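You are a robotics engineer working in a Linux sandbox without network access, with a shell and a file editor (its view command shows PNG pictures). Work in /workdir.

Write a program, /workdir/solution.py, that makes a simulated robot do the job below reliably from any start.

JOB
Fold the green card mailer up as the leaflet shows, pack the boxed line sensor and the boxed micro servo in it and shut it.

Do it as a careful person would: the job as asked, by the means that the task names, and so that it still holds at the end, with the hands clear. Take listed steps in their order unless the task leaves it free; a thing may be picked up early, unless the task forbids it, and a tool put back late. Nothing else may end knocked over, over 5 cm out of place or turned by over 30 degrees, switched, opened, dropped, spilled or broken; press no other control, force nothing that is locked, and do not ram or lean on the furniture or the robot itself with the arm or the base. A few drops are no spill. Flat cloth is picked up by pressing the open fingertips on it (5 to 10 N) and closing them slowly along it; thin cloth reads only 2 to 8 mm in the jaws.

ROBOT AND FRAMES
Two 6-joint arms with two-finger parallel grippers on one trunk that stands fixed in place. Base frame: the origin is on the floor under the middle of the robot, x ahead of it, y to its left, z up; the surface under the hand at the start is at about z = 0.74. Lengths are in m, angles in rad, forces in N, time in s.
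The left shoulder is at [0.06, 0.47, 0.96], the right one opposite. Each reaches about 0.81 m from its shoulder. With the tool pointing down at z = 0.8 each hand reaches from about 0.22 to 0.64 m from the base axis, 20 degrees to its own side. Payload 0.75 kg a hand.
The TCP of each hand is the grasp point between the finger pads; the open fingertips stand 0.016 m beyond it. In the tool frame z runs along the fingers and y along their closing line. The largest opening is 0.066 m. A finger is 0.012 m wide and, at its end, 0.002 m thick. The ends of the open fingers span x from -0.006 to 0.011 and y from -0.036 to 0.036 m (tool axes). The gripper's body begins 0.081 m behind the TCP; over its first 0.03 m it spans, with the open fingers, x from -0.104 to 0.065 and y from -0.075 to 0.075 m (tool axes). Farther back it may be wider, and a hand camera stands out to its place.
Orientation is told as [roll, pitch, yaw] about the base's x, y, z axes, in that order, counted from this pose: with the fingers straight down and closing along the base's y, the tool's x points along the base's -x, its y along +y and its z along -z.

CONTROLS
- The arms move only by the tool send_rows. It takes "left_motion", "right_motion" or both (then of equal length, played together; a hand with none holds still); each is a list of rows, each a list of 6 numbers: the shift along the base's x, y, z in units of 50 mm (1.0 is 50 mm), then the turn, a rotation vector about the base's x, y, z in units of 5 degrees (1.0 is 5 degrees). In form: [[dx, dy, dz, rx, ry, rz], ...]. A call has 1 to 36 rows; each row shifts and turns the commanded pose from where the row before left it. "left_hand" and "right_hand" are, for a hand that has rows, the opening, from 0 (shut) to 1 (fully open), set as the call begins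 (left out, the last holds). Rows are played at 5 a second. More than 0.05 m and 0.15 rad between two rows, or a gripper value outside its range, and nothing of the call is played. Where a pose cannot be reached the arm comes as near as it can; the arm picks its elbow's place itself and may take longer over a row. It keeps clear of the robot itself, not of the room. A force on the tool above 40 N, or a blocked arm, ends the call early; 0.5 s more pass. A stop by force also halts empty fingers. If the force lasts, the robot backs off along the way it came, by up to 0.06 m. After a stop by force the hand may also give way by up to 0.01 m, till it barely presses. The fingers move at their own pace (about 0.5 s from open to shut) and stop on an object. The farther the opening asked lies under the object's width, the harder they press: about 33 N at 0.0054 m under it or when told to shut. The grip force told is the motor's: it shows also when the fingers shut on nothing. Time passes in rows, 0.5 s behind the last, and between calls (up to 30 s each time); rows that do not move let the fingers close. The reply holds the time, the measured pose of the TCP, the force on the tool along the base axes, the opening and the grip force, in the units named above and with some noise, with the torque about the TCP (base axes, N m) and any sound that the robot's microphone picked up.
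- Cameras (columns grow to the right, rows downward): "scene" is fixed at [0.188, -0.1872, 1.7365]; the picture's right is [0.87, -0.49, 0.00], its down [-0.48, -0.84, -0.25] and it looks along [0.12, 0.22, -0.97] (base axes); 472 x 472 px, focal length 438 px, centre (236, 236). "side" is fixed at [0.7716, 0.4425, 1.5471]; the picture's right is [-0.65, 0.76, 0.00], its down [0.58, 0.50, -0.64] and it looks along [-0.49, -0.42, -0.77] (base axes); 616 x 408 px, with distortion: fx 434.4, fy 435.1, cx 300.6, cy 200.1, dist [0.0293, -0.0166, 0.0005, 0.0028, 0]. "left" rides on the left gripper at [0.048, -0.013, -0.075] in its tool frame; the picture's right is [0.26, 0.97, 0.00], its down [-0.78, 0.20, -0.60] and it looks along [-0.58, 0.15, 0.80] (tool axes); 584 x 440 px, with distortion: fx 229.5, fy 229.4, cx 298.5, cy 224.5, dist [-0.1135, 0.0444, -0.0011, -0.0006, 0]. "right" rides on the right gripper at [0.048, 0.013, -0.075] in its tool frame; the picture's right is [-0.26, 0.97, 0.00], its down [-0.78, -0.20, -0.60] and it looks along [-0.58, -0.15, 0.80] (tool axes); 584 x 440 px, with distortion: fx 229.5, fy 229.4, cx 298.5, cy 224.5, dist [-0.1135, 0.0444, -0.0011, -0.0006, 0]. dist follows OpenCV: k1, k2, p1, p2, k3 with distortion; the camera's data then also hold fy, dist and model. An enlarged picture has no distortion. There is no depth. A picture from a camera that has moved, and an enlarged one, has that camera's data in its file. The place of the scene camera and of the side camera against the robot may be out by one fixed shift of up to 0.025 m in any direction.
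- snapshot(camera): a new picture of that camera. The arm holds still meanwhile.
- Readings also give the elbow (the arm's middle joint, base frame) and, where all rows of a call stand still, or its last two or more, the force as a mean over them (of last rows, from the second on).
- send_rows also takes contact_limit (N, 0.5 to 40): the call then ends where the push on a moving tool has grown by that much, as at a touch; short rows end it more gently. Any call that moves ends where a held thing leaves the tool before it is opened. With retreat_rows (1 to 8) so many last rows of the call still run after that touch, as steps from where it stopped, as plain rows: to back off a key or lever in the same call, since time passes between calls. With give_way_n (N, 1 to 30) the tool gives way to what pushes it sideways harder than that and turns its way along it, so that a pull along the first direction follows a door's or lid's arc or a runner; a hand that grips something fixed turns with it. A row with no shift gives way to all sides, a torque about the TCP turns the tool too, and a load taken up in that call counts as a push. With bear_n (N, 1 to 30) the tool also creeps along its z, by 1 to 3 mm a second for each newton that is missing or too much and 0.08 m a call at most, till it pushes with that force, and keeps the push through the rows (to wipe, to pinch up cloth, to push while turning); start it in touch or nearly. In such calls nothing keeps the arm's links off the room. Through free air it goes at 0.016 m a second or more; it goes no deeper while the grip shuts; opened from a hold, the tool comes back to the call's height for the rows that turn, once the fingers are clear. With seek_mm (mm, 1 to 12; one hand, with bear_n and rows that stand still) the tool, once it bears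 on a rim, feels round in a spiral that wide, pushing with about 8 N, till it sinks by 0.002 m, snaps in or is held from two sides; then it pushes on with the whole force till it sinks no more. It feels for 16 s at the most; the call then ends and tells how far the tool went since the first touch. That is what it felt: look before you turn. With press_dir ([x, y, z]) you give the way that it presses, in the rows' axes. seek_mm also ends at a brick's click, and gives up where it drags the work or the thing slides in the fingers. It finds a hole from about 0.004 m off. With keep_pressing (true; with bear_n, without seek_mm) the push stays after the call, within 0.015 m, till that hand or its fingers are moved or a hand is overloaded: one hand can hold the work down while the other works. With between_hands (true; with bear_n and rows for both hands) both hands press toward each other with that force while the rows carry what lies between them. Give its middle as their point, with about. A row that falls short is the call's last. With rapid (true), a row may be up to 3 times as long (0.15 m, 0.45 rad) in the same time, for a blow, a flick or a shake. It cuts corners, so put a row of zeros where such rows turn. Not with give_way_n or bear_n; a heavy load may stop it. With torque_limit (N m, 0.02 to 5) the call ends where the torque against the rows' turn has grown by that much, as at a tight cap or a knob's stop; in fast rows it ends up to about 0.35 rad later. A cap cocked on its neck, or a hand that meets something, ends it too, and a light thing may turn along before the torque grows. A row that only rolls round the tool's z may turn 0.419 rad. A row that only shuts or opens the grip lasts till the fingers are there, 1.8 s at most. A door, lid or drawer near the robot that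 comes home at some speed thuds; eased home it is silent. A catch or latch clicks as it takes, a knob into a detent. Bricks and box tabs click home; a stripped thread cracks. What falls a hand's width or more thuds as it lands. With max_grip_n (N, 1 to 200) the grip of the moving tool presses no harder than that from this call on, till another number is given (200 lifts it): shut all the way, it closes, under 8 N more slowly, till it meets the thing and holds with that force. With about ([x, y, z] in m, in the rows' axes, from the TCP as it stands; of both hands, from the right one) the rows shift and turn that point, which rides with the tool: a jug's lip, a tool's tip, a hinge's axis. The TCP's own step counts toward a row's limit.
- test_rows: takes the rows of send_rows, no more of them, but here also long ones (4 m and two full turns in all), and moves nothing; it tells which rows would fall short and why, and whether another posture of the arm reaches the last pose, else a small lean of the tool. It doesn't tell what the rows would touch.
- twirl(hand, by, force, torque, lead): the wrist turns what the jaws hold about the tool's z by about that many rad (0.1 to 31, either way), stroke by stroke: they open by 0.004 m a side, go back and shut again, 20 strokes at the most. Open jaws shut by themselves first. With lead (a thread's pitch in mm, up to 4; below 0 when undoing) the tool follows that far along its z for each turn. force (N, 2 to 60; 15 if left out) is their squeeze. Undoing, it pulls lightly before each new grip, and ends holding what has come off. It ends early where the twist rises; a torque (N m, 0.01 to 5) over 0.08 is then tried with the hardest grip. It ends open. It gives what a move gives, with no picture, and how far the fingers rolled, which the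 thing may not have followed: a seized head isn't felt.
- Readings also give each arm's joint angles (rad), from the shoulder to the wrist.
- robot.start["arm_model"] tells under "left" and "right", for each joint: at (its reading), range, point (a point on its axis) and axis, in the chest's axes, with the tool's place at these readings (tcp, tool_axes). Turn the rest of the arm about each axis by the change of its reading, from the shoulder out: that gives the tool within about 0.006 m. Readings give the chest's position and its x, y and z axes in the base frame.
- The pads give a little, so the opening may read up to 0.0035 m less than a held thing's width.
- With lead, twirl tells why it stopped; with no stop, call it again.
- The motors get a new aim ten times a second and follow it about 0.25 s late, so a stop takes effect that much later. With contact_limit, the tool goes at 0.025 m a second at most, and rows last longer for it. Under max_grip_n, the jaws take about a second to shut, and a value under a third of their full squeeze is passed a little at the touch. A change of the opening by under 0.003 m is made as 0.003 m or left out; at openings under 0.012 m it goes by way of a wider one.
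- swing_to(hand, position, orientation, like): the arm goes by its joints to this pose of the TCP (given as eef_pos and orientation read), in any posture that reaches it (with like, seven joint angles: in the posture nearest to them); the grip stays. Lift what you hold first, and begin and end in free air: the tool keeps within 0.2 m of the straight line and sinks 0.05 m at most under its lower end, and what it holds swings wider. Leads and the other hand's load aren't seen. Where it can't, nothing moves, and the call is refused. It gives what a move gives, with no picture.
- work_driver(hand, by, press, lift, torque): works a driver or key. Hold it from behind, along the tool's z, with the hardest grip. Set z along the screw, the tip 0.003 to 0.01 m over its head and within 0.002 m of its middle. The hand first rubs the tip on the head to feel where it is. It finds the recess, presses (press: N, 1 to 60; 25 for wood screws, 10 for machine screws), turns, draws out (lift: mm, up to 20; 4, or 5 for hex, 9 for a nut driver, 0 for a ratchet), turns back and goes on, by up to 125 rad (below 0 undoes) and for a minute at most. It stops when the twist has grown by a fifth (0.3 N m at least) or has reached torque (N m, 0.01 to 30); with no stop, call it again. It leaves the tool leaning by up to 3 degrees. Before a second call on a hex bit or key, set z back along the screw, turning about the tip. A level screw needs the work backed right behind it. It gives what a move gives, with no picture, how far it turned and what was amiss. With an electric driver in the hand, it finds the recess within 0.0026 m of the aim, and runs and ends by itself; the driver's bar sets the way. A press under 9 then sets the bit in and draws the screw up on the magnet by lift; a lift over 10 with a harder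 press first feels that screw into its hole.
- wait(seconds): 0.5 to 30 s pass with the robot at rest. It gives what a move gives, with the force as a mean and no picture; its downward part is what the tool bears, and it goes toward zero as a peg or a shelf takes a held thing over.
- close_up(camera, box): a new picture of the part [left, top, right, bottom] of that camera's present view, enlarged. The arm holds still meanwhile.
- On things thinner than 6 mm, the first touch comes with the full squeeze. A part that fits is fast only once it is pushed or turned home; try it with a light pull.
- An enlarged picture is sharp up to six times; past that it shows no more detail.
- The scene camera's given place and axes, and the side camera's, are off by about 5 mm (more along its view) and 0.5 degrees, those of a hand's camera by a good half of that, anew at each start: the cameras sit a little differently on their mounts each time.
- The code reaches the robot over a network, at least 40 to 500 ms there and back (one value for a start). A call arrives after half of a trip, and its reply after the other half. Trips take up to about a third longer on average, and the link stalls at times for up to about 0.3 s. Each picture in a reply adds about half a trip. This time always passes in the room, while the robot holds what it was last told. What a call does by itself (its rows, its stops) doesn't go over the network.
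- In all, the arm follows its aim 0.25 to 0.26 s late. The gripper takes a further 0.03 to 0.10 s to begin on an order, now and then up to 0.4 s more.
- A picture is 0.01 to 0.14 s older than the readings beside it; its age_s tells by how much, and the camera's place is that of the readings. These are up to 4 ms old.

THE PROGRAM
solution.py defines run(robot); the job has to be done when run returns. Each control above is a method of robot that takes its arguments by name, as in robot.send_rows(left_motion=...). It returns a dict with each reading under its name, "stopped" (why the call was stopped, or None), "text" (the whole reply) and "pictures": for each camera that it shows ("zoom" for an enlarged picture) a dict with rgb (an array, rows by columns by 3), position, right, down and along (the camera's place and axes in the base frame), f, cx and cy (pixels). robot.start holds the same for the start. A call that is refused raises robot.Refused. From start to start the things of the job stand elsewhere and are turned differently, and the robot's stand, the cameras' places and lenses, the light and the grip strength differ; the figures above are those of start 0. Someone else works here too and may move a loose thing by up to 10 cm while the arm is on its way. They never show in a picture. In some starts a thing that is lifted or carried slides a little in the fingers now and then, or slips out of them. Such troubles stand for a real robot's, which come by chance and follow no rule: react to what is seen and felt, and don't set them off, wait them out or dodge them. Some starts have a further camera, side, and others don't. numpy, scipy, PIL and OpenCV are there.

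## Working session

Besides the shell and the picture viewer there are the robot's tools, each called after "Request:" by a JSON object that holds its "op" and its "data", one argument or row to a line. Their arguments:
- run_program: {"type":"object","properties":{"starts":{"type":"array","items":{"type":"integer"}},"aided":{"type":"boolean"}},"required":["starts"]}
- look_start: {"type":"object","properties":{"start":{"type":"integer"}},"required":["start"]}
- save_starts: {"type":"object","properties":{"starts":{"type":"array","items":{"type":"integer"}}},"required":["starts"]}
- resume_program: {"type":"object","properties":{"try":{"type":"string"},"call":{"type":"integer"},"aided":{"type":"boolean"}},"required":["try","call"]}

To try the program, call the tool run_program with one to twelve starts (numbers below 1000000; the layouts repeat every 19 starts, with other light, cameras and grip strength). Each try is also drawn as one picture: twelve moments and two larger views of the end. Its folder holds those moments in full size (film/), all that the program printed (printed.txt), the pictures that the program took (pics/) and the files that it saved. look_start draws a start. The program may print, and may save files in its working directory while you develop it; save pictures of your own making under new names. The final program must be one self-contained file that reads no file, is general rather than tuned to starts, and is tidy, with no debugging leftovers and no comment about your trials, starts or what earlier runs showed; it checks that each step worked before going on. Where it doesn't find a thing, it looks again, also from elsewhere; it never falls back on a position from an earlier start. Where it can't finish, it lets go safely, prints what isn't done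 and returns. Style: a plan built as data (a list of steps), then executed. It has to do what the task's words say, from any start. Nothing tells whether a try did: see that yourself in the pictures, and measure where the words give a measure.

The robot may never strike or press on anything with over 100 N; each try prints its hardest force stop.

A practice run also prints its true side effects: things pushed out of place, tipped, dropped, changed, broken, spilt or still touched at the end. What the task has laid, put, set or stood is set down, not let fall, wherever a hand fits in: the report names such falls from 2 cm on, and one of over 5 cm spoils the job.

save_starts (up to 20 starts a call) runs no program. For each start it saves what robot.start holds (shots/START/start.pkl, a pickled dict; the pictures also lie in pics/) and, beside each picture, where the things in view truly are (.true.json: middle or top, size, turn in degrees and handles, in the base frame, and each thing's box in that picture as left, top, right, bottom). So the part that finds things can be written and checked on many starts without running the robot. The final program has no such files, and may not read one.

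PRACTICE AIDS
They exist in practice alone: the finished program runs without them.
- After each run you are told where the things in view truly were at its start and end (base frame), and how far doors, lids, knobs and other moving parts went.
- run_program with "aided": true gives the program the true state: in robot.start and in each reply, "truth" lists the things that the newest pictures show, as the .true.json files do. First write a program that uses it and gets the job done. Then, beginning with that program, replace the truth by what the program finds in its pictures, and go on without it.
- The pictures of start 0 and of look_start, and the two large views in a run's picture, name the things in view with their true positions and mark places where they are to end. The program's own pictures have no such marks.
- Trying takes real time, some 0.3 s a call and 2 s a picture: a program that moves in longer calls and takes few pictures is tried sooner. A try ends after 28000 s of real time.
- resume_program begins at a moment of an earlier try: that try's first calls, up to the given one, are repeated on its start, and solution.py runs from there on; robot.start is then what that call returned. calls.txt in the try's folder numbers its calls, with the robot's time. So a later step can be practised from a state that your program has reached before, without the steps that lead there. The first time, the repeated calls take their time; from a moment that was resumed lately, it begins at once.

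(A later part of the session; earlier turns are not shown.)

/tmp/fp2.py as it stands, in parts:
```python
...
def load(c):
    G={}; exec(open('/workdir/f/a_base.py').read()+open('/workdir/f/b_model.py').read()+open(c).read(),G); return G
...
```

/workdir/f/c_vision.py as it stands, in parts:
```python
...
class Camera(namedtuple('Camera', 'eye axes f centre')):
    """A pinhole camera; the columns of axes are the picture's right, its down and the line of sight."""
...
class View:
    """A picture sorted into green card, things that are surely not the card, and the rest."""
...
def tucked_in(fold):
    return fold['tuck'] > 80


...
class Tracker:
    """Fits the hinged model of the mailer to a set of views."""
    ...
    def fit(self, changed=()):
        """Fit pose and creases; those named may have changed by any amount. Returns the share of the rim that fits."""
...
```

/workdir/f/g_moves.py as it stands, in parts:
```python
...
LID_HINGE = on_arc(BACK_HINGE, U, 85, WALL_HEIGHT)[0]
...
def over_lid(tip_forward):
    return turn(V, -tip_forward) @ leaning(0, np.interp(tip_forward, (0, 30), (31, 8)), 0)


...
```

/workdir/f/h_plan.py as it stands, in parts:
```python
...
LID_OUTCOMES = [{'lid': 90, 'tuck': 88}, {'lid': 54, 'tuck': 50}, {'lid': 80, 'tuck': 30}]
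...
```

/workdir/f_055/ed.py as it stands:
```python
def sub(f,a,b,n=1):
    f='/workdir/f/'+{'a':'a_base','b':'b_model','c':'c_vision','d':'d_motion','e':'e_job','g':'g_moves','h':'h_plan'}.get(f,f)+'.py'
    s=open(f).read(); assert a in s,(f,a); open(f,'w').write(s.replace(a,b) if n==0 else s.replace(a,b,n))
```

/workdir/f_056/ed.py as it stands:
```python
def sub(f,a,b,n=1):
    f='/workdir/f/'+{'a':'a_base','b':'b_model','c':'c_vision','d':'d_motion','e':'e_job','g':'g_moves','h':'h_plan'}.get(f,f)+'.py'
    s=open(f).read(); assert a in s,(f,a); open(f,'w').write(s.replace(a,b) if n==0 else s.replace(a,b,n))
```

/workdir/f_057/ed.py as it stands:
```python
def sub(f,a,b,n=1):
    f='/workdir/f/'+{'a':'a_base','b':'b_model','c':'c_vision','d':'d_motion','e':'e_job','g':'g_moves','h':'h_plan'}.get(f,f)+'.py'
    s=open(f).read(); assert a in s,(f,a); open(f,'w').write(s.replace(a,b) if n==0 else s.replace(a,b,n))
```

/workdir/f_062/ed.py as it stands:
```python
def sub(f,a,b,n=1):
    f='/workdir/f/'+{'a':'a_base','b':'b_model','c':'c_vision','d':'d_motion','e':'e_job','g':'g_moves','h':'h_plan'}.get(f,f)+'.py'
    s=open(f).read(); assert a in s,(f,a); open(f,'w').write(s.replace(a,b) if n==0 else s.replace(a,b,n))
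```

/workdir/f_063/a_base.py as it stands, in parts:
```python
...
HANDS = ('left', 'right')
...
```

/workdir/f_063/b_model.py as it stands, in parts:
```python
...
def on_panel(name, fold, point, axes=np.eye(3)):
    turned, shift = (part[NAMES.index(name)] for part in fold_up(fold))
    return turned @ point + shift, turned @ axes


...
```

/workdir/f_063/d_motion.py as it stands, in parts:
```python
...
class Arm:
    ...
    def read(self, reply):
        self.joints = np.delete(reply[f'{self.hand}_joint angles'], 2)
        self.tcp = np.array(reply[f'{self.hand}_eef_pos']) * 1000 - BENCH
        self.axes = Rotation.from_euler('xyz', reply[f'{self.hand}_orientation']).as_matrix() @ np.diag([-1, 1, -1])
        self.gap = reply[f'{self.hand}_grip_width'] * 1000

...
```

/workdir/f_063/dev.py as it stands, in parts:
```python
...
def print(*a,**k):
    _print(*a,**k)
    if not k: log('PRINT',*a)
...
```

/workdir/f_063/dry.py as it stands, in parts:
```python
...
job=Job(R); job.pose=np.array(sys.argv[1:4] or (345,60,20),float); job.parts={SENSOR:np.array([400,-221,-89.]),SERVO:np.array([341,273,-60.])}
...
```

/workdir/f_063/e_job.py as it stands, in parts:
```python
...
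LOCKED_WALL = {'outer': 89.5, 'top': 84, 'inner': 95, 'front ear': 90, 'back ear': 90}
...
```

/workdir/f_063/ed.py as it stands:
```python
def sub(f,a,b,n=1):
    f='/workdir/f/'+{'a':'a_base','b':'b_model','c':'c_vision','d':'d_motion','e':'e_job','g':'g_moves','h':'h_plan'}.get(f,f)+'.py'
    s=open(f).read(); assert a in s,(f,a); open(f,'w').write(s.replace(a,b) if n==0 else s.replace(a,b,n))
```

```bash
cd /workdir; cat f/d_motion.py f/e_job.py; cat /tmp/dry2.py
```

```text
# ---------------------------------------------------------------------------------------------------- moving

Waypoint = namedtuple('Waypoint', 'tip axes push', defaults=[(0, 0, 0)])


class Arm:
    """One soft arm: turns true fingertip poses and pushes into the rows that bring them about."""
    STIFFNESS = np.array([43, 265, 227, 78, 37, 10.4]) * 1000
    TRAILING = np.array([5, 11.5, 5, 1, 0, 6]) / 1000
    LIMITS = np.array([(-3, -1.75, 0.3, -3, -1.8, -2.99), (3, 1.185, 3.05, 3, 2.15, 2.99)])

    def __init__(self, hand, reply):
        self.hand = hand
        self.errors = np.zeros(12)  # of the six joint readings, then of the camera's mount (shift, turn)
        self.bias = np.zeros(6)
        self.read(reply)
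        self.restart()

    def read(self, reply):
        self.joints = np.delete(reply[f'{self.hand}_joint angles'], 2)
        self.tcp = np.array(reply[f'{self.hand}_eef_pos']) * 1000 - BENCH
        self.axes = Rotation.from_euler('xyz', reply[f'{self.hand}_orientation']).as_matrix() @ np.diag([-1, 1, -1])
        self.gap = reply[f'{self.hand}_grip_width'] * 1000

    def restart(self):
        """Aim at the present pose, without any push, as the robot does after a stop."""
        self.aim, self.travel = np.r_[self.joints, 0, 0, 0], np.zeros(6)
        self.sent = self.command()

    def pose(self):
        tip, axes = tip_pose(self.hand, self.joints + self.errors[:6])
        return tip + self.tcp + self.axes @ TCP_TO_TIP - tip_pose(self.hand, self.joints)[0], axes

    def target(self):
        """The true joint angles aimed at, and the push."""
        return self.aim + np.r_[self.errors[:6], 0, 0, 0]

    def trim(self):
        """Learn from how far the hand has come to rest off its aim."""
        (tip, axes), (aim, aim_axes) = self.pose(), tip_pose(self.hand, self.target())
        self.bias += np.r_[0.7 * (tip - aim).clip(-8, 8), 0.4 * rotvec(axes @ aim_axes.T)]

    def sag(self, q):
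        tip, axes, elbow, wrist = linkage(self.hand, q)
        outward = unit((wrist - SHOULDER[self.hand]) * (1, 1, 0))
        forearm = (0.7 * (wrist - elbow) + 0.9 * (tip - axes @ (13.6, 0, 135.6) - elbow)) @ outward
        upper = forearm + 2.6 * (elbow - SHOULDER[self.hand]) @ outward
        return np.array([0, 2.0 * upper, 1.3 * forearm, 0, 0, 0]) * 9.81e-6

    def command(self):
        """The TCP pose that brings about the aim, allowing for joint friction, sag and the give under the push."""
        q, push = self.aim[:6], self.aim[6:]
        give = push @ tip_slopes(self.hand, self.target()[:6]) / self.STIFFNESS
        tip, axes = tip_pose(self.hand, (q + self.TRAILING * self.travel - self.sag(q) + give).clip(*self.LIMITS))
        axes = rot(-self.bias[3:]) @ axes
        return tip - self.bias[:3] - axes @ TCP_TO_TIP, axes

    def row(self, target):
        """The next row for send_rows on the way to this target."""
        aim = target - np.r_[self.errors[:6], 0, 0, 0]
        self.travel = (self.travel + (aim - self.aim)[:6] / 0.003).clip(-1, 1)
        self.aim = aim
        tcp, axes = self.command()
        shift, twist = tcp - self.sent[0], rotvec(axes @ self.sent[1].T)
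        share = 1 / max(1, np.linalg.norm(shift) / 49, np.linalg.norm(twist) / 0.148)
        self.sent = (self.sent[0] + share * shift, rot(share * twist) @ self.sent[1])
        return [*(share * shift / 50), *(np.degrees(share * twist) / 5)]

    def course(self, waypoints, by_joints, pieces=8):
        """Closely spaced targets through the waypoints, in straight lines or in the joints."""
        def joints(tip, axes):
            q = joints_for(self.hand, tip, axes)
            if q is None:
                raise Setback(f'the {self.hand} hand cannot reach that far')
            return q

        targets = [self.target()]
        for tip, axes, push in waypoints:
            first, last = targets[-1], np.r_[joints(tip, axes), push]
            start, start_axes = tip_pose(self.hand, first)
            for share in np.arange(1, pieces + 1) / pieces:
                targets.append(first + share * (last - first))
                if not by_joints:
                    targets[-1][:6] = joints(start + share * (tip - start),
                                             rot(share * rotvec(axes @ start_axes.T)) @ start_axes)
        return np.array(targets)

    def durations(self, targets, speed):
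        poses = [tip_pose(self.hand, target) for target in targets]
        return [max(np.linalg.norm(b[0] - a[0]) / speed, np.linalg.norm(rotvec(b[1] @ a[1].T)) / min(0.6, speed / 83),
                    change[:6].max() / min(1.0, speed / 50), change[6:].max() / min(15, speed / 2), 1e-6)
                for a, b, change in zip(poses, poses[1:], np.abs(np.diff(targets, axis=0)))]

    def camera(self, nominal, joints, errors):
        """Where the hand's camera truly is, given where the robot takes it to be."""
        (told, told_axes), (tip, axes) = tip_pose(self.hand, joints), tip_pose(self.hand, joints + errors[:6])
        return nominal._replace(eye=tip + axes @ ((nominal.eye - told) @ told_axes + errors[6:9]),
                                axes=axes @ rot(errors[9:]) @ told_axes.T @ nominal.axes)


class Rig:
    """Both arms and the cameras."""
    ROW_TIME, ROWS_PER_CALL = 0.2, 36

    def __init__(self, robot):
        self.robot = robot
        self.arms = {hand: Arm(hand, robot.start) for hand in HANDS}
        self.scene = Camera.of(robot.start['pictures']['scene'])
        self.shapes = {name: picture['rgb'].shape[1::-1] for name, picture in robot.start['pictures'].items()}
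        self.lenses = {name: Camera.of(picture) for name, picture in robot.start['pictures'].items()}
        self.mounts = {hand: ((self.lenses[hand].eye - arm.tcp) @ arm.axes, arm.axes.T @ self.lenses[hand].axes)
                       for hand, arm in self.arms.items()}
        self.clicks = 0

    def note(self, reply):
        for arm in self.arms.values():
            arm.read(reply)
        self.clicks += sum(line.count('click') for line in reply['text'].splitlines() if 'heard' in line)
        return reply

    def wait(self, seconds):
        self.note(self.robot.wait(seconds=seconds))

    def move(self, paths, speed, gaps=None, rest=0, by_joints=False, trim=False, carrying=False, **options):
        """Take the hands through their waypoints together at this speed (mm/s), then stand still for some rows."""
        count = max(map(len, paths.values()))
        paths = {hand: [Waypoint(*w) for w in path + path[-1:] * (count - len(path))] for hand, path in paths.items()}
        courses = {hand: self.arms[hand].course(path, by_joints) for hand, path in paths.items()}
        clock = np.r_[0, np.cumsum(np.max([self.arms[hand].durations(courses[hand], speed) for hand in paths], 0))]
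        ticks = np.r_[np.linspace(0, clock[-1], int(np.ceil(clock[-1] / self.ROW_TIME)) + 1)[1:], [clock[-1]] * rest]
        targets = {hand: np.column_stack([np.interp(ticks, clock, column) for column in course.T])
                   for hand, course in courses.items()}
        options.update({f'{hand}_hand': min(1.0, gap / FULL_GAP) for hand, gap in (gaps or {}).items()})
        self.play(targets, carrying, options)
        if trim:
            for hand in paths:
                self.arms[hand].trim()

    def play(self, targets, carrying, options):
        """Send the rows. Card that slides off a finger stops a call too, and with it the other hand's push;
        the push is then built up again before the move goes on."""
        rest, resumed = list(range(max(map(len, targets.values())))), 0
        while rest:
            rows = {f'{hand}_motion': [self.arms[hand].row(target) for target in course[rest[:self.ROWS_PER_CALL]]]
                    for hand, course in targets.items()}
            reply = self.note(self.robot.send_rows(**rows, **options))
            stopped = reply['stopped']
            if stopped and 'held thing' in stopped and not carrying and resumed < 6:
                resumed += 1
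                rest = rest[np.clip(int(re.search(r'row (\d+)', stopped)[1]) - 2, 0, len(rest) - 1):]
                rest = rest[:1] * 3 + rest
                for hand, arm in self.arms.items():
                    targets.setdefault(hand, np.tile(arm.target(), (rest[-1] + 1, 1)))
                    arm.restart()
            elif stopped or 'out of reach' in reply['text']:
                for hand in HANDS if stopped else targets:
                    self.arms[hand].restart()
                raise Setback(stopped or 'a pose was out of reach')
            else:
                rest = rest[self.ROWS_PER_CALL:]

    def shoot(self, name, points=None):
        """A picture without distortion, narrowed down to the points if there are any."""
        size = np.array(self.shapes[name], float)
        low, high = 0 * size, size
        if points is not None:
            camera = self.scene
            if name in HANDS:
                (tip, axes), (place, mount_axes) = self.arms[name].pose(), self.mounts[name]
                camera = self.lenses[name]._replace(eye=tip + axes @ (place - TCP_TO_TIP), axes=axes @ mount_axes)
            pixels = camera.project(points).clip(0, size)
            half = size / 2 * np.clip((np.ptp(pixels, axis=0) / size).max(), 1 / 5, 1)
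            middle = ((pixels.min(0) + pixels.max(0)) / 2).clip(half, size - half)
            low, high = middle - half, middle + half
        box = [int(round(side)) for side in (*low, *high)]
        return self.robot.close_up(camera=name, box=box)['pictures']['zoom']

    def look(self, name, points=None):
        picture = self.shoot(name, points)
        camera = Camera.of(picture)
        if name in HANDS:
            arm = self.arms[name]
            return View(arm.camera(camera, arm.joints, arm.errors), picture['rgb'])
        return View(camera._replace(eye=self.scene.eye, axes=self.scene.axes), picture['rgb'])


def mirrored(waypoint, hand):
    """A waypoint written for the left hand, as it is for the given one."""
    tip, axes, push = Waypoint(*waypoint)
    mirror = np.diag([1.0, SIGN[hand], 1.0])
    return Waypoint(mirror @ tip, mirror @ axes @ mirror, mirror @ push)


def both(*waypoints):
    return {hand: [mirrored(waypoint, hand) for waypoint in waypoints] for hand in HANDS}


# ---------------------------------------------------------------------------------------------------- the job's state

FLAT = dict.fromkeys(CREASES, 0.0)
WIDE_OPEN = dict.fromkeys(HANDS, FULL_GAP)
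LOOKOUT = ((335, 310, 210), leaning(0, 0, 0))
OTHER_LOOKOUT = ((290, 270, 260), leaning(8, -6, 25))
PART_LOOKOUTS = [((290, 300, 190), leaning(14, 0, 90)), ((330, 150, 240), leaning(12, -8, 110)),
                 ((390, 390, 200), leaning(16, 0, 70))]
SIGHTING_POSES = [((380, 190, 130), leaning(0, 12, 30)), ((420, 130, 90), leaning(-25, 20, 75)),
                  ((480, 130, 70), leaning(0, 14, 90)), ((450, 190, 60), leaning(-15, 48, 30)),
                  ((350, 110, 60), leaning(0, 35, 0)), ((390, 110, 60), leaning(-14, 17, 270)),
                  ((390, 210, 70), leaning(-4, 12, 280)), ((350, 170, 150), leaning(-10, 25, 200)),
                  ((400, 150, 120), leaning(-10, 50, 90)), ((335, 240, 210), leaning(0, 0, 0))]
LOCKED_WALL = {'outer': 89.5, 'top': 84, 'inner': 95, 'front ear': 90, 'back ear': 90}
ARM_SPREAD = np.array([0.03, 0.015, 0.015, 0.06, 0.04, 0.08] + [3] * 3 + [0.005] * 3)
Sight = namedtuple('Sight', 'hand joints nominal camera pivot weight')
Load = namedtuple('Load', 'part hand gap origin axes')


class Job:
    """What is known about the mailer and the parts, and the means of finding it out."""

    def __init__(self, robot):
        self.rig = Rig(robot)
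        self.pose, self.fold = None, dict(FLAT)
        self.views = []
        self.parts = {}
        self.packed = {}
        self.load, self.tumbled = None, set()
        self.clicks = Counter()
        self.tries = Counter()

    def clicked(self, side):
        """Whether both tabs of a side wall have been heard to go home."""
        return self.clicks[side] >= 2

    def limits(self):
        """The play left to the creases that the locked side walls hold."""
        limits = {f'{side} {name}': (angle, angle) for side in filter(self.clicked, HANDS)
                  for name, angle in LOCKED_WALL.items()}
        return {**limits, 'front': (82, 92), 'back': (82, 92)} if all(map(self.clicked, HANDS)) else limits

    def lid_gap(self):
        """By how many degrees the lid stands open."""
        return 180 - self.fold['back'] - self.fold['lid']

    def to_lookout(self, lookout=LOOKOUT):
        self.rig.move(both(lookout), 220, WIDE_OPEN, rest=1, by_joints=True)

    def to_work_frame(self, points):
        return np.asarray(points, float) @ turn(Z, self.pose[2]).T + (*self.pose[:2], 0)

    def to_mailer_frame(self, pose):
        return np.r_[(turn(Z, -self.pose[2]) @ (*(pose - self.pose)[:2], 0))[:2], pose[2] - self.pose[2]]

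    def find_blank(self):
        """The flat blank in the scene camera, with the hands first in one place and then in another."""
        for lookout in (LOOKOUT, OTHER_LOOKOUT, LOOKOUT):
            self.to_lookout(lookout)
            tracker = Tracker([self.rig.look('scene')], (0, 0, 0), FLAT)
            tracker.search()
            self.pose = tracker.pose
            view = self.rig.look('scene', self.surroundings(40))
            sight = sight_blank(view, self.pose, np.array([25, 25, 20, 0.01, 0.01, 0.1]))
            if sight:
                return sight[0]
        raise GiveUp('the flat mailer is nowhere to be seen')

    def calibrate(self):
        """Find the errors of both arms and of all cameras from pictures of the flat blank."""
        for _ in range(3):
            before = self.find_blank()
            guess, sights = self.pose, []
            for waypoint in SIGHTING_POSES:
                paths = both(waypoint)
                shift = np.clip(guess[1] + 0.8 * guess[2], -70, 100) * V
                self.rig.move({hand: [path[0]._replace(tip=path[0].tip + shift)] for hand, path in paths.items()}, 220,
                              rest=1, by_joints=True)
                sights += filter(None, map(self.sight_with, HANDS))
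                self.adjust(sights, guess)
            view = self.rig.look('scene', self.surroundings(40))
            after = sight_blank(view, guess, np.array([25, 25, 20, 0.01, 0.01, 0.1]))
            enough = min(Counter(sight.hand for sight in sights)[hand] for hand in HANDS) >= 5
            if enough and after and np.abs(after[0].across(CORNERS) - before.across(CORNERS)).max() < 3:
                scene = after[0].from_mailer((0, 0, -self.pose[2]))
                self.rig.scene = self.rig.scene._replace(eye=scene.eye + (*self.pose[:2], 0), axes=scene.axes)
                return
        raise GiveUp('the arms could not be measured against the mailer')

    def sight_with(self, hand):
        arm, picture = self.rig.arms[hand], self.rig.shoot(hand)
        nominal = Camera.of(picture)
        tracker = Tracker([View(arm.camera(nominal, arm.joints, arm.errors), picture['rgb'])], self.pose, FLAT)
        tracker.slide(8)
        sight = sight_blank(tracker.views[0], tracker.pose, np.array([20, 20, 20, 0.08, 0.08, 0.08]))
        if sight:
            covariance = 2 * sight[2] + np.diag([0.25] * 3 + [0.0015] * 3) ** 2
            return Sight(hand, arm.joints, nominal, *sight[:2], np.linalg.inv(np.linalg.cholesky(covariance)))

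    def adjust(self, sights, guess):
        """The blank's pose and the arms' errors that best explain the sights."""
        def misfit(x):
            rows = [np.zeros(1)]
            for hand, joints, nominal, seen, pivot, weight in sights:
                errors = x[3:15] if hand == 'left' else x[15:]
                camera = self.rig.arms[hand].camera(nominal, joints, errors).from_mailer(guess + x[:3])
                twist = camera.axes @ seen.axes.T
                rows.append(weight @ np.r_[camera.eye - pivot - twist @ (seen.eye - pivot), rotvec(twist)])
            return np.concatenate(rows)

        x = least_squares(misfit, np.r_[25, 25, 3, ARM_SPREAD, ARM_SPREAD], (1e4, 1e4, 10, 4, 3))[0]
        self.pose, self.rig.arms['left'].errors, self.rig.arms['right'].errors = guess + x[:3], x[3:15], x[15:]

    def surroundings(self, margin, *folds):
        corners = np.vstack([np.vstack(outlines(fold)) for fold in (self.fold, *folds)])
        return self.to_work_frame(np.vstack([corners + margin * way for way in (U, -U, V, -V)]))

    def survey(self, *outcomes):
        """Measure the mailer with the hands clear of it; outcomes tell how the creases just worked on may stand."""
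        guesses = [{**self.fold, **outcome} for outcome in outcomes] + [self.fold]
        changed = [crease for crease in CREASES if any(crease in outcome for outcome in outcomes)]
        for lookout, narrow, enough in ((LOOKOUT, True, 0.65), (LOOKOUT, False, 0.62), (OTHER_LOOKOUT, False, 0.55)):
            self.to_lookout(lookout)
            points = self.surroundings(30, *guesses) if narrow else None
            self.views = [self.rig.look(name, points) for name in ('scene', *HANDS)]
            fits = []
            for fold in guesses:
                tracker = Tracker(self.views, self.pose, fold, self.limits())
                if not narrow:
                    tracker.search()
                fits.append((tracker.fit(changed), tracker))
                if fits[-1][0] > 0.85:
                    break
            quality, tracker = max(fits, key=lambda fit: fit[0])
            if quality > enough:
                self.pose, self.fold = tracker.pose, tracker.fold
                return quality
        raise GiveUp('the mailer cannot be made out in the pictures')

    def follow(self, bends):
        """In the middle of a manoeuvre, with some creases bent about so: measure how far the mailer has slid."""
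        fold = {**self.fold, **bends}
        points = self.surroundings(20, fold)
        tracker = Tracker([self.rig.look(name, points) for name in ('scene', *HANDS)], self.pose, fold)
        tracker.slide()
        tracker.refine((8, 5, 3), list(bends))
        if tracker.quality() < 0.5 or np.abs(tracker.pose - self.pose).max() > 30:
            raise Setback('the mailer has slid away')
        self.pose = tracker.pose

    def glance(self):
        """With the hands about to touch it: make sure that the mailer still lies where it did."""
        tracker = Tracker([self.rig.look('scene', self.surroundings(20))], self.pose, self.fold)
        hits, misses = (count.sum() for count in tracker.tally())
        if misses > hits + 10:
            raise Setback('the mailer has been moved')

    def locate(self, part):
        """Find a part on the bench, looking from one place after another."""
        likely = 'left' if self.parts.get(part, (0, part.berth))[1] > 0 else 'right'
        for waypoint in PART_LOOKOUTS:
            for hand in (likely, OTHER[likely]):
                self.rig.move({hand: [mirrored(waypoint, hand)], OTHER[hand]: [mirrored(LOOKOUT, OTHER[hand])]}, 220,
                              WIDE_OPEN, rest=1, by_joints=True)
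                for camera in (hand, 'scene'):
                    view = self.rig.look(camera)
                    pose = find_part(view, part, (430, 260 * SIGN[hand]), 260, part in self.tumbled, cell=2.5)
                    if pose is not None:
                        self.parts[part] = pose
                        return pose
        raise GiveUp(f'the {part.name} is nowhere to be seen')

    def check_contents(self):
        """While the finished tray stands open, note where in it the parts lie. Turned-in wings may hide them."""
        if not all(map(self.clicked, HANDS)) or self.lid_gap() < 65:
            return
        if max(self.fold['left wing'], self.fold['right wing']) < 45:
            self.packed = {}
        for part in {SERVO, SENSOR} - set(self.packed):
            for view in self.views:
                pose = find_part(view, part, self.pose, 75, part in self.tumbled)
                if pose is not None and (np.abs(self.to_mailer_frame(pose)[:2]) < (38, 70)).all():
                    self.packed[part] = self.to_mailer_frame(pose)
                    break

    def stowed(self, part):
        """Whether a packed part is clear of the tuck flap, the wings and the lane down the middle."""
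        u, v = footprint(part, self.packed[part]).T
        return u.min() > -45 and np.abs(v).max() < 75 and (np.sign(part.berth) * (v - 4)).min() > 6

    def lane(self):
        """The v of the strip of floor between the two packed parts."""
        servo, sensor = (footprint(part, self.packed[part])[:, 1] for part in (SERVO, SENSOR))
        return (servo.min() + sensor.max()) / 2

    def withdraw(self):
        """Let go, and draw each hand back along its fingers, up, and out to its side."""
        paths, gaps = {}, {}
        for hand, arm in self.rig.arms.items():
            tip, axes = arm.pose()
            paths[hand] = [(tip, axes)] * 2
            if abs(tip[1]) < 280 or tip[2] < 120:
                back = tip - 80 * axes[:, 2]
                aside = np.array([min(tip[0], 440), max(SIGN[hand] * back[1], 200) * SIGN[hand], max(tip[2], 170)])
                if joints_for(hand, back, axes) is None:
                    back = tip + (-15, 30 * SIGN[hand], 40)
                paths[hand] = [(back, axes), (aside, axes)]
            gaps[hand] = max(arm.gap + 12, 30) if arm.gap > 1 else 8
        self.rig.move({hand: [self.rig.arms[hand].pose()] for hand in HANDS}, 60, gaps, rest=3, max_grip_n=FULL_GRIP)
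        self.rig.move(paths, 100)


class Site:
    """The mailer's frame for a manoeuvre. These are written with the left hand at work on the mailer's left side
    and the right hand holding; for the right hand the site mirrors them."""

    def __init__(self, job, hand, attempt):
        self.job, self.rig, self.attempt = job, job.rig, attempt
        self.hand = hand or ('left' if job.pose[1] > 0 else 'right')
        self.arm = job.rig.arms[self.hand]
        self.pinned_at = job.pose

    def bend(self, crease):
        return self.job.fold[crease if crease in PANELS else f'{self.hand} {crease}']

    def place(self, waypoint, hand):
        """The working hand follows the mailer when it slides; the holding hand keeps its place."""
        tip, axes, push = mirrored(waypoint, self.hand)
        x, y, yaw = self.job.pose if hand == self.hand else self.pinned_at
        heading = turn(Z, yaw)
        return Waypoint(heading @ tip + (x, y, 0), heading @ axes, heading @ push)

    def holding_at(self):
        tip = self.rig.arms[OTHER[self.hand]].pose()[0] - (*self.pinned_at[:2], 0)
        return turn(Z, -self.pinned_at[2]) @ tip * (1, SIGN[self.hand], 1)

    def move(self, speed, work=(), hold=(), gap=None, hold_gap=None, **options):
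        roles = ((self.hand, work, gap), (OTHER[self.hand], hold, hold_gap))
        paths = {hand: [self.place(waypoint, hand) for waypoint in path] for hand, path, _ in roles if path}
        self.rig.move(paths, speed, {hand: width for hand, _, width in roles if width is not None}, **options)

    def approach(self, work=(), hold=(), gap=None, hold_gap=None):
        """Swing in from the lookout and check on the mailer once more."""
        self.move(200, work, hold, gap, hold_gap, by_joints=True)
        self.job.glance()

    def make_up(self, waypoint):
        """If the working hand has fallen short of a waypoint, aim that much beyond it."""
        aim = self.place(waypoint, self.hand)
        short = aim.tip - self.arm.pose()[0]
        if np.linalg.norm(short) > 1.5:
            self.rig.move({self.hand: [aim._replace(tip=aim.tip + short.clip(-12, 12))]}, 30, rest=1)


import sys
src=open('/workdir/f/dry.py').read()
src=src[:src.index('job.to_lookout()\nfor wp')]
exec(src)
job.to_lookout(); LOG.clear()
for pose in((365,0,0),(385,15,5),(399,-18,-5),(399,18,5),(405,5,0)):
  for lid,tuck in((53,50),(80,30),(20,35),(76,55)):
    job.pose=np.array(pose,float); job.fold={**FLAT,**{f'{s} {k}':v for s in HANDS for k,v in {**LOCKED_WALL,'wing':90}.items()},'front':86,'back':90,'lid':lid,'tuck':tuck}
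    print(pose,lid,tuck)
    try:
        reopen_lid(Site(job,None,0)); b=dict(job.fold); job.fold.update(lid=8,tuck=36); job.to_lookout(); report(b,job.fold)
        if lid==53: crease_tuck(Site(job,None,0)); b=dict(job.fold); job.fold.update(lid=2,tuck=45); job.to_lookout(); report(b,job.fold)
    except Setback as e: print('   SETBACK',e,LOG[-1][0]); LOG.clear(); job.to_lookout()
```

```bash
cd /workdir/f; cat > /tmp/e1.py <<'EOF'
from ed import sub
sub('g','''    axes = over_lid(50)
    u, _, z = on_panel('tuck', site.job.fold, (271, 0, 0))[0] + axes @ (0, -10, 16) - LID_HINGE
''','''    edge = on_panel('tuck', site.job.fold, (271, 0, 0))[0]
    tilt = np.interp(edge[2], (60, 95), (34, 50))
    u, _, z = edge + over_lid(tilt) @ (0, -10, 16) - LID_HINGE
''')
sub('g','''(start, 110), (50, 35)))''','''(start, start + 25, 110), (tilt, 50, 35)))''')
EOF
PYTHONPATH=. python3 /tmp/e1.py; cd ..; python3 /tmp/dry2.py 2>&1 | cut -c1-220; grep -n "def tucked_in" -A6 f/*.py; grep -n "tucked_in" f/*.py
```

```text
(365, 0, 0) 53 50
    crease_tuck:486 plate=23.21
(365, 0, 0) 80 30
    hold_ledge:444 plate=17.19
    hold_ledge:445 plate=17.19
    hold_ledge:446 plate=17.19
    reopen_lid:464 plate=9.54
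    reopen_lid:465 plate=12.47
(365, 0, 0) 20 35
(365, 0, 0) 76 55
    reopen_lid:462 plate=24.13
    hold_ledge:444 plate=19.02
    hold_ledge:445 plate=19.72
    hold_ledge:446 plate=19.72
    reopen_lid:464 plate=12.14
    reopen_lid:465 plate=13.97
(385, 15, 5) 53 50
    crease_tuck:486 plate=23.21
(385, 15, 5) 80 30
    hold_ledge:444 plate=24.51
    reopen_lid:464 plate=19.96
    reopen_lid:465 plate=24.56
(385, 15, 5) 20 35
(385, 15, 5) 76 55
    hold_ledge:444 plate=24.32
    hold_ledge:445 plate=24.63
    hold_ledge:446 plate=24.63
    reopen_lid:464 plate=23.51
(399, -18, -5) 53 50
    crease_tuck:486 plate=23.21
(399, -18, -5) 80 30
(399, -18, -5) 20 35
(399, -18, -5) 76 55
(399, 18, 5) 53 50
    crease_tuck:486 plate=23.21
(399, 18, 5) 80 30
(399, 18, 5) 20 35
(399, 18, 5) 76 55
(405, 5, 0) 53 50
    crease_tuck:486 plate=23.21
(405, 5, 0) 80 30
(405, 5, 0) 20 35
(405, 5, 0) 76 55
f/c_vision.py:123:def tucked_in(fold):
f/c_vision.py-124-    return fold['tuck'] > 80
f/c_vision.py-125-
f/c_vision.py-126-
f/c_vision.py-127-def outlines(fold):
f/c_vision.py-128-    return np.split(carried(fold_up(fold), CORNER_OWNER, CORNERS), CORNER_SPLITS)
f/c_vision.py-129-
f/c_vision.py:123:def tucked_in(fold):
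f/c_vision.py:140:        if tucked_in(fold):
f/h_plan.py:47:    return tucked_in(job.fold)
```

```bash
cd /workdir; sed -n '/^class Tracker/,/^def find_part/p' f/c_vision.py; cat /tmp/vp.py
```

```text
class Tracker:
    """Fits the hinged model of the mailer to a set of views."""
    RANGES = {'front': (-4, 110), 'back': (-4, 110), 'lid': (-12, 100), 'tuck': (-8, 66), 'outer': (-4, 100),
              'top': (-4, 100), 'inner': (-4, 112), 'ear': (-48, 112), 'wing': (-16, 112)}
    EDGE_WORTH = 20

    def __init__(self, views, pose, fold, limits=()):
        self.views, self.pose = views, np.array(pose, float)
        self.limits = {**{crease: self.RANGES[crease.split()[-1]] for crease in CREASES}, **dict(limits)}
        if tucked_in(fold):
            self.limits.update(lid=(60, 100), tuck=(88, 88))
        self.fold = self.within_limits(fold)

    def within_limits(self, fold):
        return {crease: float(np.clip(angle, *self.limits[crease])) for crease, angle in fold.items()}

    def open_to_view(self, panels):
        """Those of the panels that are not shut in a side wall."""
        hidden = [f'{side} {end} ear' for side in HANDS for end in ('front', 'back') if side_rolled(self.fold, side)]
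        return [index for index in panels if NAMES[index] not in hidden]

    def overlap(self, pose, polygons):
        return sum(view.overlap(pose, polygons) for view in self.views)

    def edges(self, fold, reach, panels=range(len(NAMES))):
        placed, panels = fold_up(fold), self.open_to_view(panels)
        return [view.edges(view.camera.from_mailer(self.pose), placed, reach, panels) for view in self.views]

    def search(self):
        """Try the whole reach of the arms."""
        grid = [(x, y, yaw) for x in range(250, 520, 30) for y in range(-210, 240, 30) for yaw in range(-48, 49, 16)]
        self.pose = max(grid, key=partial(self.overlap, polygons=outlines(self.fold)))
        self.slide(16)

    def slide(self, step=6):
        self.pose = climb(partial(self.overlap, polygons=outlines(self.fold)), self.pose, (step, step, step / 2), 2)

    def scan(self, crease, by_edges, inertia=0.6):
        """Try one crease through its whole range."""
        family = hanging_on(crease)

        def score(angle):
            fold = {**self.fold, crease: angle}
            value = self.overlap(self.pose, outlines(fold)) - inertia * abs(angle - self.fold[crease])
            if by_edges:
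                value += self.EDGE_WORTH * sum(edges.verdict.sum() for edges in self.edges(fold, 1.8, family))
            return value

        angles = np.arange(*self.limits[crease], 4.0)
        if crease.endswith('ear'):
            angles = angles[abs(angles) > 10]  # in line with its wall, an ear mimics the edge of the side flap
        self.fold[crease] = max([self.fold[crease], *angles], key=score)

    def refine(self, reaches, creases=CREASES):
        play = {name: min(np.ptp(self.limits[name]) / 6, 1.5 if name.endswith('top') else 6) for name in creases}
        creases = [name for name in creases if play[name] > 0]
        spread = np.array([10, 10, 4] + [play[name] for name in creases])
        for reach in reaches:
            found = self.edges(self.fold, reach)

            def moved(x):
                bends = {name: self.fold[name] + change for name, change in zip(creases, x[3:])}
                return self.pose + x[:3], {**self.fold, **bends}

            def misfit(x):
                pose, fold = moved(x)
                placed = fold_up(fold)
                return np.concatenate([edges.misfit(view.camera.from_mailer(pose), placed)
                                       for view, edges in zip(self.views, found)]) / 1.5

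            self.pose, fold = moved(least_squares(misfit, spread, [reach / 5] * 2)[0])
            self.fold = self.within_limits(fold)

    def tally(self):
        """For each panel, at how many rim points an edge shows, and at how many it plainly does not."""
        found = self.edges(self.fold, 1.8)
        owner, verdict = (np.concatenate([getattr(edges, part) for edges in found]) for part in ('owner', 'verdict'))
        return (np.bincount(owner[verdict == sign], minlength=len(NAMES)) for sign in (1, -1))

    def quality(self):
        hits, misses = self.tally()
        return hits.sum() / (hits.sum() + misses.sum() + 10)

    def lock_on(self):
        """Refine from up to three first guesses, as the rim can catch on the wrong edges."""
        pose, fold, fits = self.pose, self.fold, []
        for shift in (0, -7, 7):
            self.pose, self.fold = pose + (shift, 0, 0), fold
            self.refine((8, 5, 3))
            fits.append((self.quality(), self.pose, self.fold))
            if fits[-1][0] > 0.8:
                break
        _, self.pose, self.fold = max(fits, key=lambda fit: fit[0])

    def fit(self, changed=()):
        """Fit pose and creases; those named may have changed by any amount. Returns the share of the rim that fits."""
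        self.slide()
        for _ in range(2):
            for crease in changed:
                self.scan(crease, by_edges=False)
            self.slide(3)
        self.lock_on()
        for again in range(2):
            hits, misses = self.tally()
            doubtful = [name for name, hit, miss in zip(CREASES, hits[1:], misses[1:])
                        if miss > 0.5 * hit + 2 or (name in changed and not again)]
            for crease in doubtful:
                self.scan(crease, True, 0.6 if crease in changed else 4)
            self.refine((4, 2.5) if doubtful else (2.5,))
            if not doubtful:
                break
        return self.quality()


def sight_blank(view, pose, spread):
    """Measure a camera's place against the flat blank: the camera in its frame, a pivot, and the covariance."""
    camera = view.camera.from_mailer(pose)
    pivot = camera.eye + camera.range() * camera.axes[:, 2]
    placed, change = fold_up({}), np.zeros(6)
    for reach in (14, 9, 6, 4, 2.5, 1.5):
        edges = view.edges(camera.nudged(change, pivot), placed, reach)
        if (edges.verdict > 0).sum() < 40:
            return None
        change, covariance = least_squares(lambda x: edges.misfit(camera.nudged(x, pivot), placed) / 0.5, spread,
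                                           (1000, 2 * reach, reach / 2, reach / 2))
    if (edges.verdict < 0).sum() > 0.3 * (edges.verdict > 0).sum():
        return None
    return camera.nudged(change, pivot), pivot, covariance


Part = namedtuple('Part', 'name size colour berth')
SERVO = Part('boxed micro servo', (58, 36, 17), 'blue', 37)
SENSOR = Part('boxed line sensor', (72, 44, 16), 'orange', -33)


def footprint(part, pose):
    corners = np.array([(1, 1), (1, -1), (-1, -1), (-1, 1)]) * part.size[:2] / 2
    return corners @ turn(Z, pose[2])[:2, :2].T + pose[:2]


def find_part(view, part, centre, span, tumbled, cell=1.5):
import sys,pickle,cv2,numpy as np
ims=[]
for f in sys.argv[1:]:
    d=pickle.load(open(f,'rb')); print(d['true']['parts'])
    ims.append(np.hstack([cv2.resize(cv2.imdecode(p,1)[...,::-1],None,fx=400/cv2.imdecode(p,1).shape[0],fy=400/cv2.imdecode(p,1).shape[0]) for c,p in d['views']]))
w=min(i.shape[1] for i in ims)
cv2.imwrite('/tmp/m.png',np.vstack([i[:400,:w] for i in ims]))
```

```bash
cd /workdir; cat f/t_look.py; ls -d runs/05[5-9]* runs/06* | tr '\n' ' '; sed -n '/^class View/,/^def side_rolled/p' f/c_vision.py | head -30
```

```text
"""offline tracker test on the old look pkls"""
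import pickle,glob,sys,time,os
for f in('a_base','b_model','c_vision'): exec(open(f'/workdir/f/{f}.py').read())
OLD={}
for f in('base','kin','arm','model','vis','cal'): exec(open(f'/workdir/w/{f}.py').read(),OLD)
def pin(c):
    if 'dist' not in c: return c['rgb']
    K=np.array([[c['f'],0,c['cx']-.5],[0,c['fy'],c['cy']-.5],[0,0,1]]); K2=K.copy(); K2[1,1]=c['f']
    return cv2.undistort(c['rgb'],K,np.array(c['dist']),None,K2)
MAP={'front':'front','back':'back','lid':'lid','tuckflap':'tuck'}
for s,S in(('L','left'),('R','right')):
    for a,b in(('outer','outer'),('top','top'),('inner','inner'),('frontear','front ear'),('backear','back ear'),('lidwing','wing')): MAP[s+a]=f'{S} {b}'
def overlay(v,pose,fold):
    im=np.uint8(v.rgb.clip(0,255))[:,:,::-1].copy(); c=v.camera.from_mailer(pose); pl=fold_up(fold); e=v.edges(c,pl,1.8)
    for p,k in zip(c.project(carried(pl,e.owner,e.local)),e.verdict): cv2.circle(im,tuple(np.int32(p)),1,{1:(255,255,0),0:(0,255,255),-1:(0,0,255)}[k],-1)
    return im
if __name__=='__main__':
    pose0,cal=pickle.load(open('/workdir/w/cal7.pkl','rb')); pose0=np.array([pose0[0]*1e3,pose0[1]*1e3,np.degrees(pose0[2])])
    st=pickle.load(open('/workdir/shots/7/start.pkl','rb'))['pictures']['scene']; v=View(Camera.of(st),st['rgb']); FLAT={n:0 for n in CREASES}
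    t=time.time(); T=Tracker([v],(0,0,0),FLAT); T.search(); print(T.pose,time.time()-t)
    c,piv,C=sight_blank(v,T.pose,np.array([25,25,25,.01,.01,.02])); Q=turn(Z,pose0[2]); scene=c._replace(eye=Q@c.eye+[*pose0[:2],0],axes=Q@c.axes); print(scene.eye-v.camera.eye,np.sqrt(np.diag(C)))
    rng=np.random.default_rng(0); ims=[]
    for f in sorted(glob.glob('/workdir/runs/0[34][7893]_start7/look_*scene.pkl')):
        if len(sys.argv)>1 and not any(k in f for k in sys.argv[1:]): continue
        views=[]
        for cam in('left','right','scene'):
            d=pickle.load(open(f.replace('scene',cam),'rb')); p=d['r']['pictures'][cam]; p={k:(np.array(x) if isinstance(x,list) else x) for k,x in p.items()}
            if cam=='scene': views.append(View(scene,p['rgb']))
            else: views.append(View(Camera.of(OLD['hand_camera'](p,cam,np.delete(d['last'][cam+'_joint angles'],2),cal[cam])),pin(p)))
        ang={**d['ang'],**OLD['angles'](d['r'])}; true={n:0 for n in CREASES}; true.update({MAP[k]:x for k,x in ang.items()}); tp=np.array([d['M'][0]*1e3,d['M'][1]*1e3,np.degrees(d['yaw'])])
        t=time.time(); T=Tracker(views,tp+rng.normal(0,1,3)*[6,6,3],{k:x+rng.normal(0,4) for k,x in true.items()}); q=T.fit()
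        print(f[14:17],f[30:-10],f'{time.time()-t:.1f}s q={q:.2f}',np.round(T.pose-tp,1),{k:(round(true[k]),round(T.fold[k])) for k in true if abs(T.fold[k]-true[k])>6})
        ims.append(np.hstack([cv2.resize(overlay(v,T.pose,T.fold),(int(v.rgb.shape[1]*440/v.rgb.shape[0]),440)) for v in views]))
    cv2.imwrite('/tmp/m.png',np.vstack(ims[:3]))
runs/055_start38 runs/055_start39 runs/055_start40 runs/055_start41 runs/055_start42 runs/055_start43 runs/055_start44 runs/055_start45 runs/055_start46 runs/055_start47 runs/055_start48 runs/055_start49 runs/056_start50 runs/056_start51 runs/056_start52 runs/056_start53 runs/056_start54 runs/056_start55 runs/056_start56 runs/056_start57 runs/056_start58 runs/056_start59 runs/056_start60 runs/056_start61 runs/057_start62 runs/057_start63 runs/057_start64 runs/057_start65 runs/057_start66 runs/057_start67 runs/057_start68 runs/057_start69 runs/057_start70 runs/057_start71 runs/057_start72 runs/057_start73 runs/058_start62 runs/059_start62 runs/060_start62 runs/061_start62 runs/062_start74 runs/062_start75 runs/062_start76 runs/062_start77 runs/062_start78 runs/062_start79 runs/062_start80 runs/062_start81 runs/062_start82 runs/062_start83 runs/062_start84 runs/062_start85 runs/063_start100 runs/063_start101 runs/063_start102 runs/063_start103 runs/063_start104 runs/063_start105 runs/063_start106 runs/063_start107 runs/063_start108 runs/063_start109 runs/063_start110 runs/063_start111 runs/064_start102 runs/064_start110 runs/065_start102 runs/066_start110 runs/067_start100 runs/068_start100 class View:
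    """A picture sorted into green card, things that are surely not the card, and the rest."""
    SHRINK = 3

    def __init__(self, camera, rgb):
        self.camera = camera
        self.rgb = cv2.GaussianBlur(rgb.astype(np.float32), (0, 0), 0.8)
        red, green, blue = cv2.split(self.rgb)
        card = (green > 1.1 * red + 4) & (green > 1.1 * blue + 3)
        clear = (red > 95) & (red > 0.97 * green)
        vote = card.astype(np.float32) - clear
        self.layers = cv2.merge([(red - green) / (red + green + 30), vote])
        self.votes = cv2.resize(vote, None, fx=1 / self.SHRINK, fy=1 / self.SHRINK, interpolation=cv2.INTER_AREA)

    def cover(self, camera, polygons):
        """A mask, in the size of votes, of what these polygons hide."""
        mask = np.zeros(self.votes.shape, np.uint8)
        for polygon in polygons:
            pixels = (camera.project(polygon) / self.SHRINK - 0.5).clip(-2000, 2000)
            cv2.fillPoly(mask, [np.int32(pixels * 16)], 1, shift=4)
        return mask

    def overlap(self, pose, polygons):
        """The area (mm2) of card less that of other things within the mailer's silhouette."""
        cell = self.SHRINK * self.camera.range() / self.camera.f
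        return float(np.vdot(self.votes, self.cover(self.camera.from_mailer(pose), polygons))) * cell ** 2

    def edges(self, camera, placed, reach, panels=range(len(NAMES))):
        """Look for the rim of the panels within reach (mm) of where it should show."""
        chosen = np.isin(RIM.owner, panels)
```

```bash
cd /workdir; cat > /tmp/lidtest.py <<'EOF'
import pickle,glob,sys,time,os
from multiprocessing import Pool
for f in('a_base','b_model','c_vision','d_motion','e_job','g_moves','h_plan'): exec(open(f'/workdir/f/{f}.py').read())
def one(f):
    d=pickle.load(open(f,'rb')); tf=d['true']['fold']
    if not d['before'] or d['fold']['back']<70 or max(d['fold']['lid'],tf.get('lid',0))<30: return None
    views=[View(Camera(*c),cv2.imdecode(p,1)) for c,p in d['views']]
    fold0=d['before']['fold']; pose=d['before']['pose']
    lim={f'{s} {n}':(a,a) for s in HANDS for n,a in LOCKED_WALL.items()}; lim.update(front=(82,92),back=(82,92))
    guesses=[{**fold0,**o} for o in LID_OUTCOMES]+[fold0]; o=''; fits=[]; stop=None
    for g in guesses:
        t=Tracker(views,pose,g,lim); q=t.fit(['lid','tuck']); fits.append((q,t)); o+=f" q{q:.2f} gap{180-t.fold['back']-t.fold['lid']:.0f} tk{t.fold['tuck']:.0f} |"
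        if q>.85 and stop is None: stop=len(fits)
    q,t=max(fits[:stop],key=lambda x:x[0])
    return f"{f[14:].replace('survey_','')[:-4]} true gap{180-tf.get('back',np.nan)-tf.get('lid',np.nan):.0f} tk{tf.get('tuck',np.nan):.0f} -> {'IN ' if tucked_in(t.fold) else 'OUT'}{o}"
if __name__=='__main__':
    fs=[]
    for r in sys.argv[1:]:
        for dd in sorted(glob.glob(f'/workdir/runs/{r}_start*')): fs+=sorted(glob.glob(dd+'/survey_*.pkl'))[-4:]
    with Pool(2) as p:
        for o in p.imap(one,fs):
            if o: print(o)
EOF
OMP_NUM_THREADS=1 timeout 560 python3 /tmp/lidtest.py 056 057 062 064
```

```text
056_start50/0872.0 true gapnan tknan -> IN  q0.85 gap-4 tk88 | q0.78 gap-3 tk66 | q0.78 gap-3 tk66 | q0.64 gap62 tk-2 |
056_start51/0822.2 true gapnan tknan -> IN  q0.84 gap5 tk88 | q0.79 gap-5 tk66 | q0.68 gap59 tk-3 | q0.68 gap60 tk-8 |
056_start52/0931.4 true gapnan tknan -> IN  q0.78 gap1 tk88 | q0.69 gap8 tk66 | q0.63 gap63 tk2 | q0.73 gap5 tk66 |
056_start53/1082.3 true gapnan tknan -> IN  q0.91 gap-3 tk88 | q0.80 gap-9 tk66 | q0.73 gap63 tk5 | q0.73 gap63 tk5 |
056_start54/1016.7 true gapnan tknan -> IN  q0.89 gap1 tk88 | q0.78 gap-3 tk64 | q0.75 gap61 tk-2 | q0.75 gap61 tk-2 |
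056_start55/0980.5 true gapnan tknan -> IN  q0.88 gap5 tk88 | q0.78 gap-1 tk66 | q0.69 gap64 tk1 | q0.69 gap64 tk1 |
056_start56/0878.9 true gapnan tknan -> IN  q0.85 gap1 tk88 | q0.74 gap-4 tk66 | q0.63 gap57 tk-3 | q0.68 gap57 tk-4 |
056_start57/0866.9 true gapnan tknan -> IN  q0.91 gap-3 tk88 | q0.78 gap-3 tk66 | q0.76 gap63 tk-3 | q0.78 gap-3 tk66 |
056_start58/0986.9 true gapnan tknan -> IN  q0.90 gap0 tk88 | q0.80 gap-3 tk66 | q0.72 gap59 tk-0 | q0.80 gap-3 tk66 |
056_start59/1009.6 true gapnan tknan -> IN  q0.72 gap-2 tk88 | q0.65 gap-12 tk62 | q0.57 gap65 tk-5 | q0.58 gap65 tk-3 |
056_start60/0820.0 true gapnan tknan -> IN  q0.89 gap4 tk88 | q0.80 gap5 tk66 | q0.76 gap63 tk0 | q0.75 gap63 tk1 |
056_start61/0822.9 true gapnan tknan -> IN  q0.87 gap-2 tk88 | q0.78 gap6 tk66 | q0.69 gap63 tk-2 | q0.67 gap63 tk-2 |
057_start62/1162.7 true gapnan tknan -> OUT q0.71 gap2 tk88 | q0.94 gap35 tk29 | q0.94 gap36 tk29 | q0.94 gap36 tk29 |
057_start62/1192.0 true gapnan tknan -> OUT q0.78 gap30 tk88 | q0.96 gap36 tk18 | q0.97 gap36 tk19 | q0.96 gap36 tk18 |
057_start62/1221.6 true gapnan tk11 -> OUT q0.81 gap5 tk88 | q0.95 gap35 tk11 | q0.95 gap35 tk11 | q0.81 gap5 tk88 |
057_start63/0863.1 true gapnan tknan -> OUT q0.76 gap-0 tk88 | q0.93 gap36 tk37 | q0.93 gap36 tk37 | q0.93 gap36 tk37 |
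057_start63/0905.8 true gapnan tk34 -> OUT q0.83 gap28 tk88 | q0.96 gap35 tk35 | q0.96 gap35 tk35 | q0.96 gap35 tk35 |
057_start63/0949.4 true gapnan tk34 -> OUT q0.83 gap-8 tk88 | q0.96 gap35 tk35 | q0.96 gap35 tk35 | q0.83 gap-8 tk88 |
057_start65/1074.8 true gapnan tknan -> IN  q0.92 gap-2 tk88 | q0.77 gap3 tk66 | q0.68 gap61 tk-6 | q0.77 gap4 tk66 |
057_start66/0948.1 true gap59 tk65 -> OUT q0.81 gap1 tk88 | q0.95 gap59 tk65 | q0.95 gap59 tk65 | q0.95 gap59 tk65 |
057_start66/0988.7 true gap-2 tk88 -> IN  q0.91 gap1 tk88 | q0.80 gap0 tk66 | q0.80 gap0 tk66 | q0.91 gap1 tk88 |
057_start67/0858.6 true gapnan tknan -> IN  q0.84 gap23 tk88 | q0.81 gap23 tk-3 | q0.81 gap23 tk-3 | q0.81 gap23 tk-3 |
057_start67/0879.1 true gapnan tknan -> OUT q0.82 gap23 tk88 | q0.82 gap23 tk-2 | q0.82 gap23 tk-2 | q0.82 gap23 tk88 |
057_start67/0922.3 true gapnan tknan -> IN  q0.91 gap4 tk88 | q0.81 gap-7 tk66 | q0.81 gap54 tk-0 | q0.81 gap54 tk-1 |
057_start71/0892.3 true gapnan tknan -> IN  q0.82 gap5 tk88 | q0.74 gap6 tk66 | q0.68 gap66 tk-0 | q0.68 gap66 tk-0 |
057_start72/0901.9 true gapnan tknan -> IN  q0.79 gap-3 tk88 | q0.75 gap-5 tk66 | q0.57 gap58 tk-5 | q0.75 gap-5 tk66 |
062_start74/0990.0 true gapnan tknan -> IN  q0.84 gap2 tk88 | q0.76 gap-1 tk66 | q0.66 gap62 tk5 | q0.66 gap62 tk5 |
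062_start75/0895.1 true gapnan tknan -> IN  q0.86 gap1 tk88 | q0.79 gap4 tk66 | q0.69 gap62 tk-1 | q0.69 gap63 tk-0 |
062_start76/0949.3 true gapnan tknan -> IN  q0.84 gap-1 tk88 | q0.77 gap1 tk66 | q0.70 gap62 tk5 | q0.70 gap62 tk5 |
062_start77/0865.4 true gapnan tknan -> IN  q0.85 gap1 tk88 | q0.80 gap-8 tk66 | q0.66 gap68 tk-0 | q0.80 gap-8 tk66 |
062_start78/1083.8 true gapnan tknan -> IN  q0.84 gap-0 tk88 | q0.78 gap-8 tk66 | q0.68 gap64 tk-2 | q0.68 gap64 tk-2 |
062_start80/1157.6 true gapnan tknan -> IN  q0.92 gap1 tk88 | q0.82 gap-5 tk66 | q0.78 gap66 tk-4 | q0.78 gap66 tk-4 |
064_start102/0947.4 true gapnan tknan -> IN  q0.79 gap5 tk88 | q0.74 gap-7 tk66 | q0.62 gap59 tk2 | q0.74 gap-7 tk66 |
064_start110/0815.8 true gapnan tknan -> IN  q0.82 gap5 tk88 | q0.75 gap-6 tk66 | q0.67 gap62 tk-2 | q0.68 gap62 tk-2 |
```

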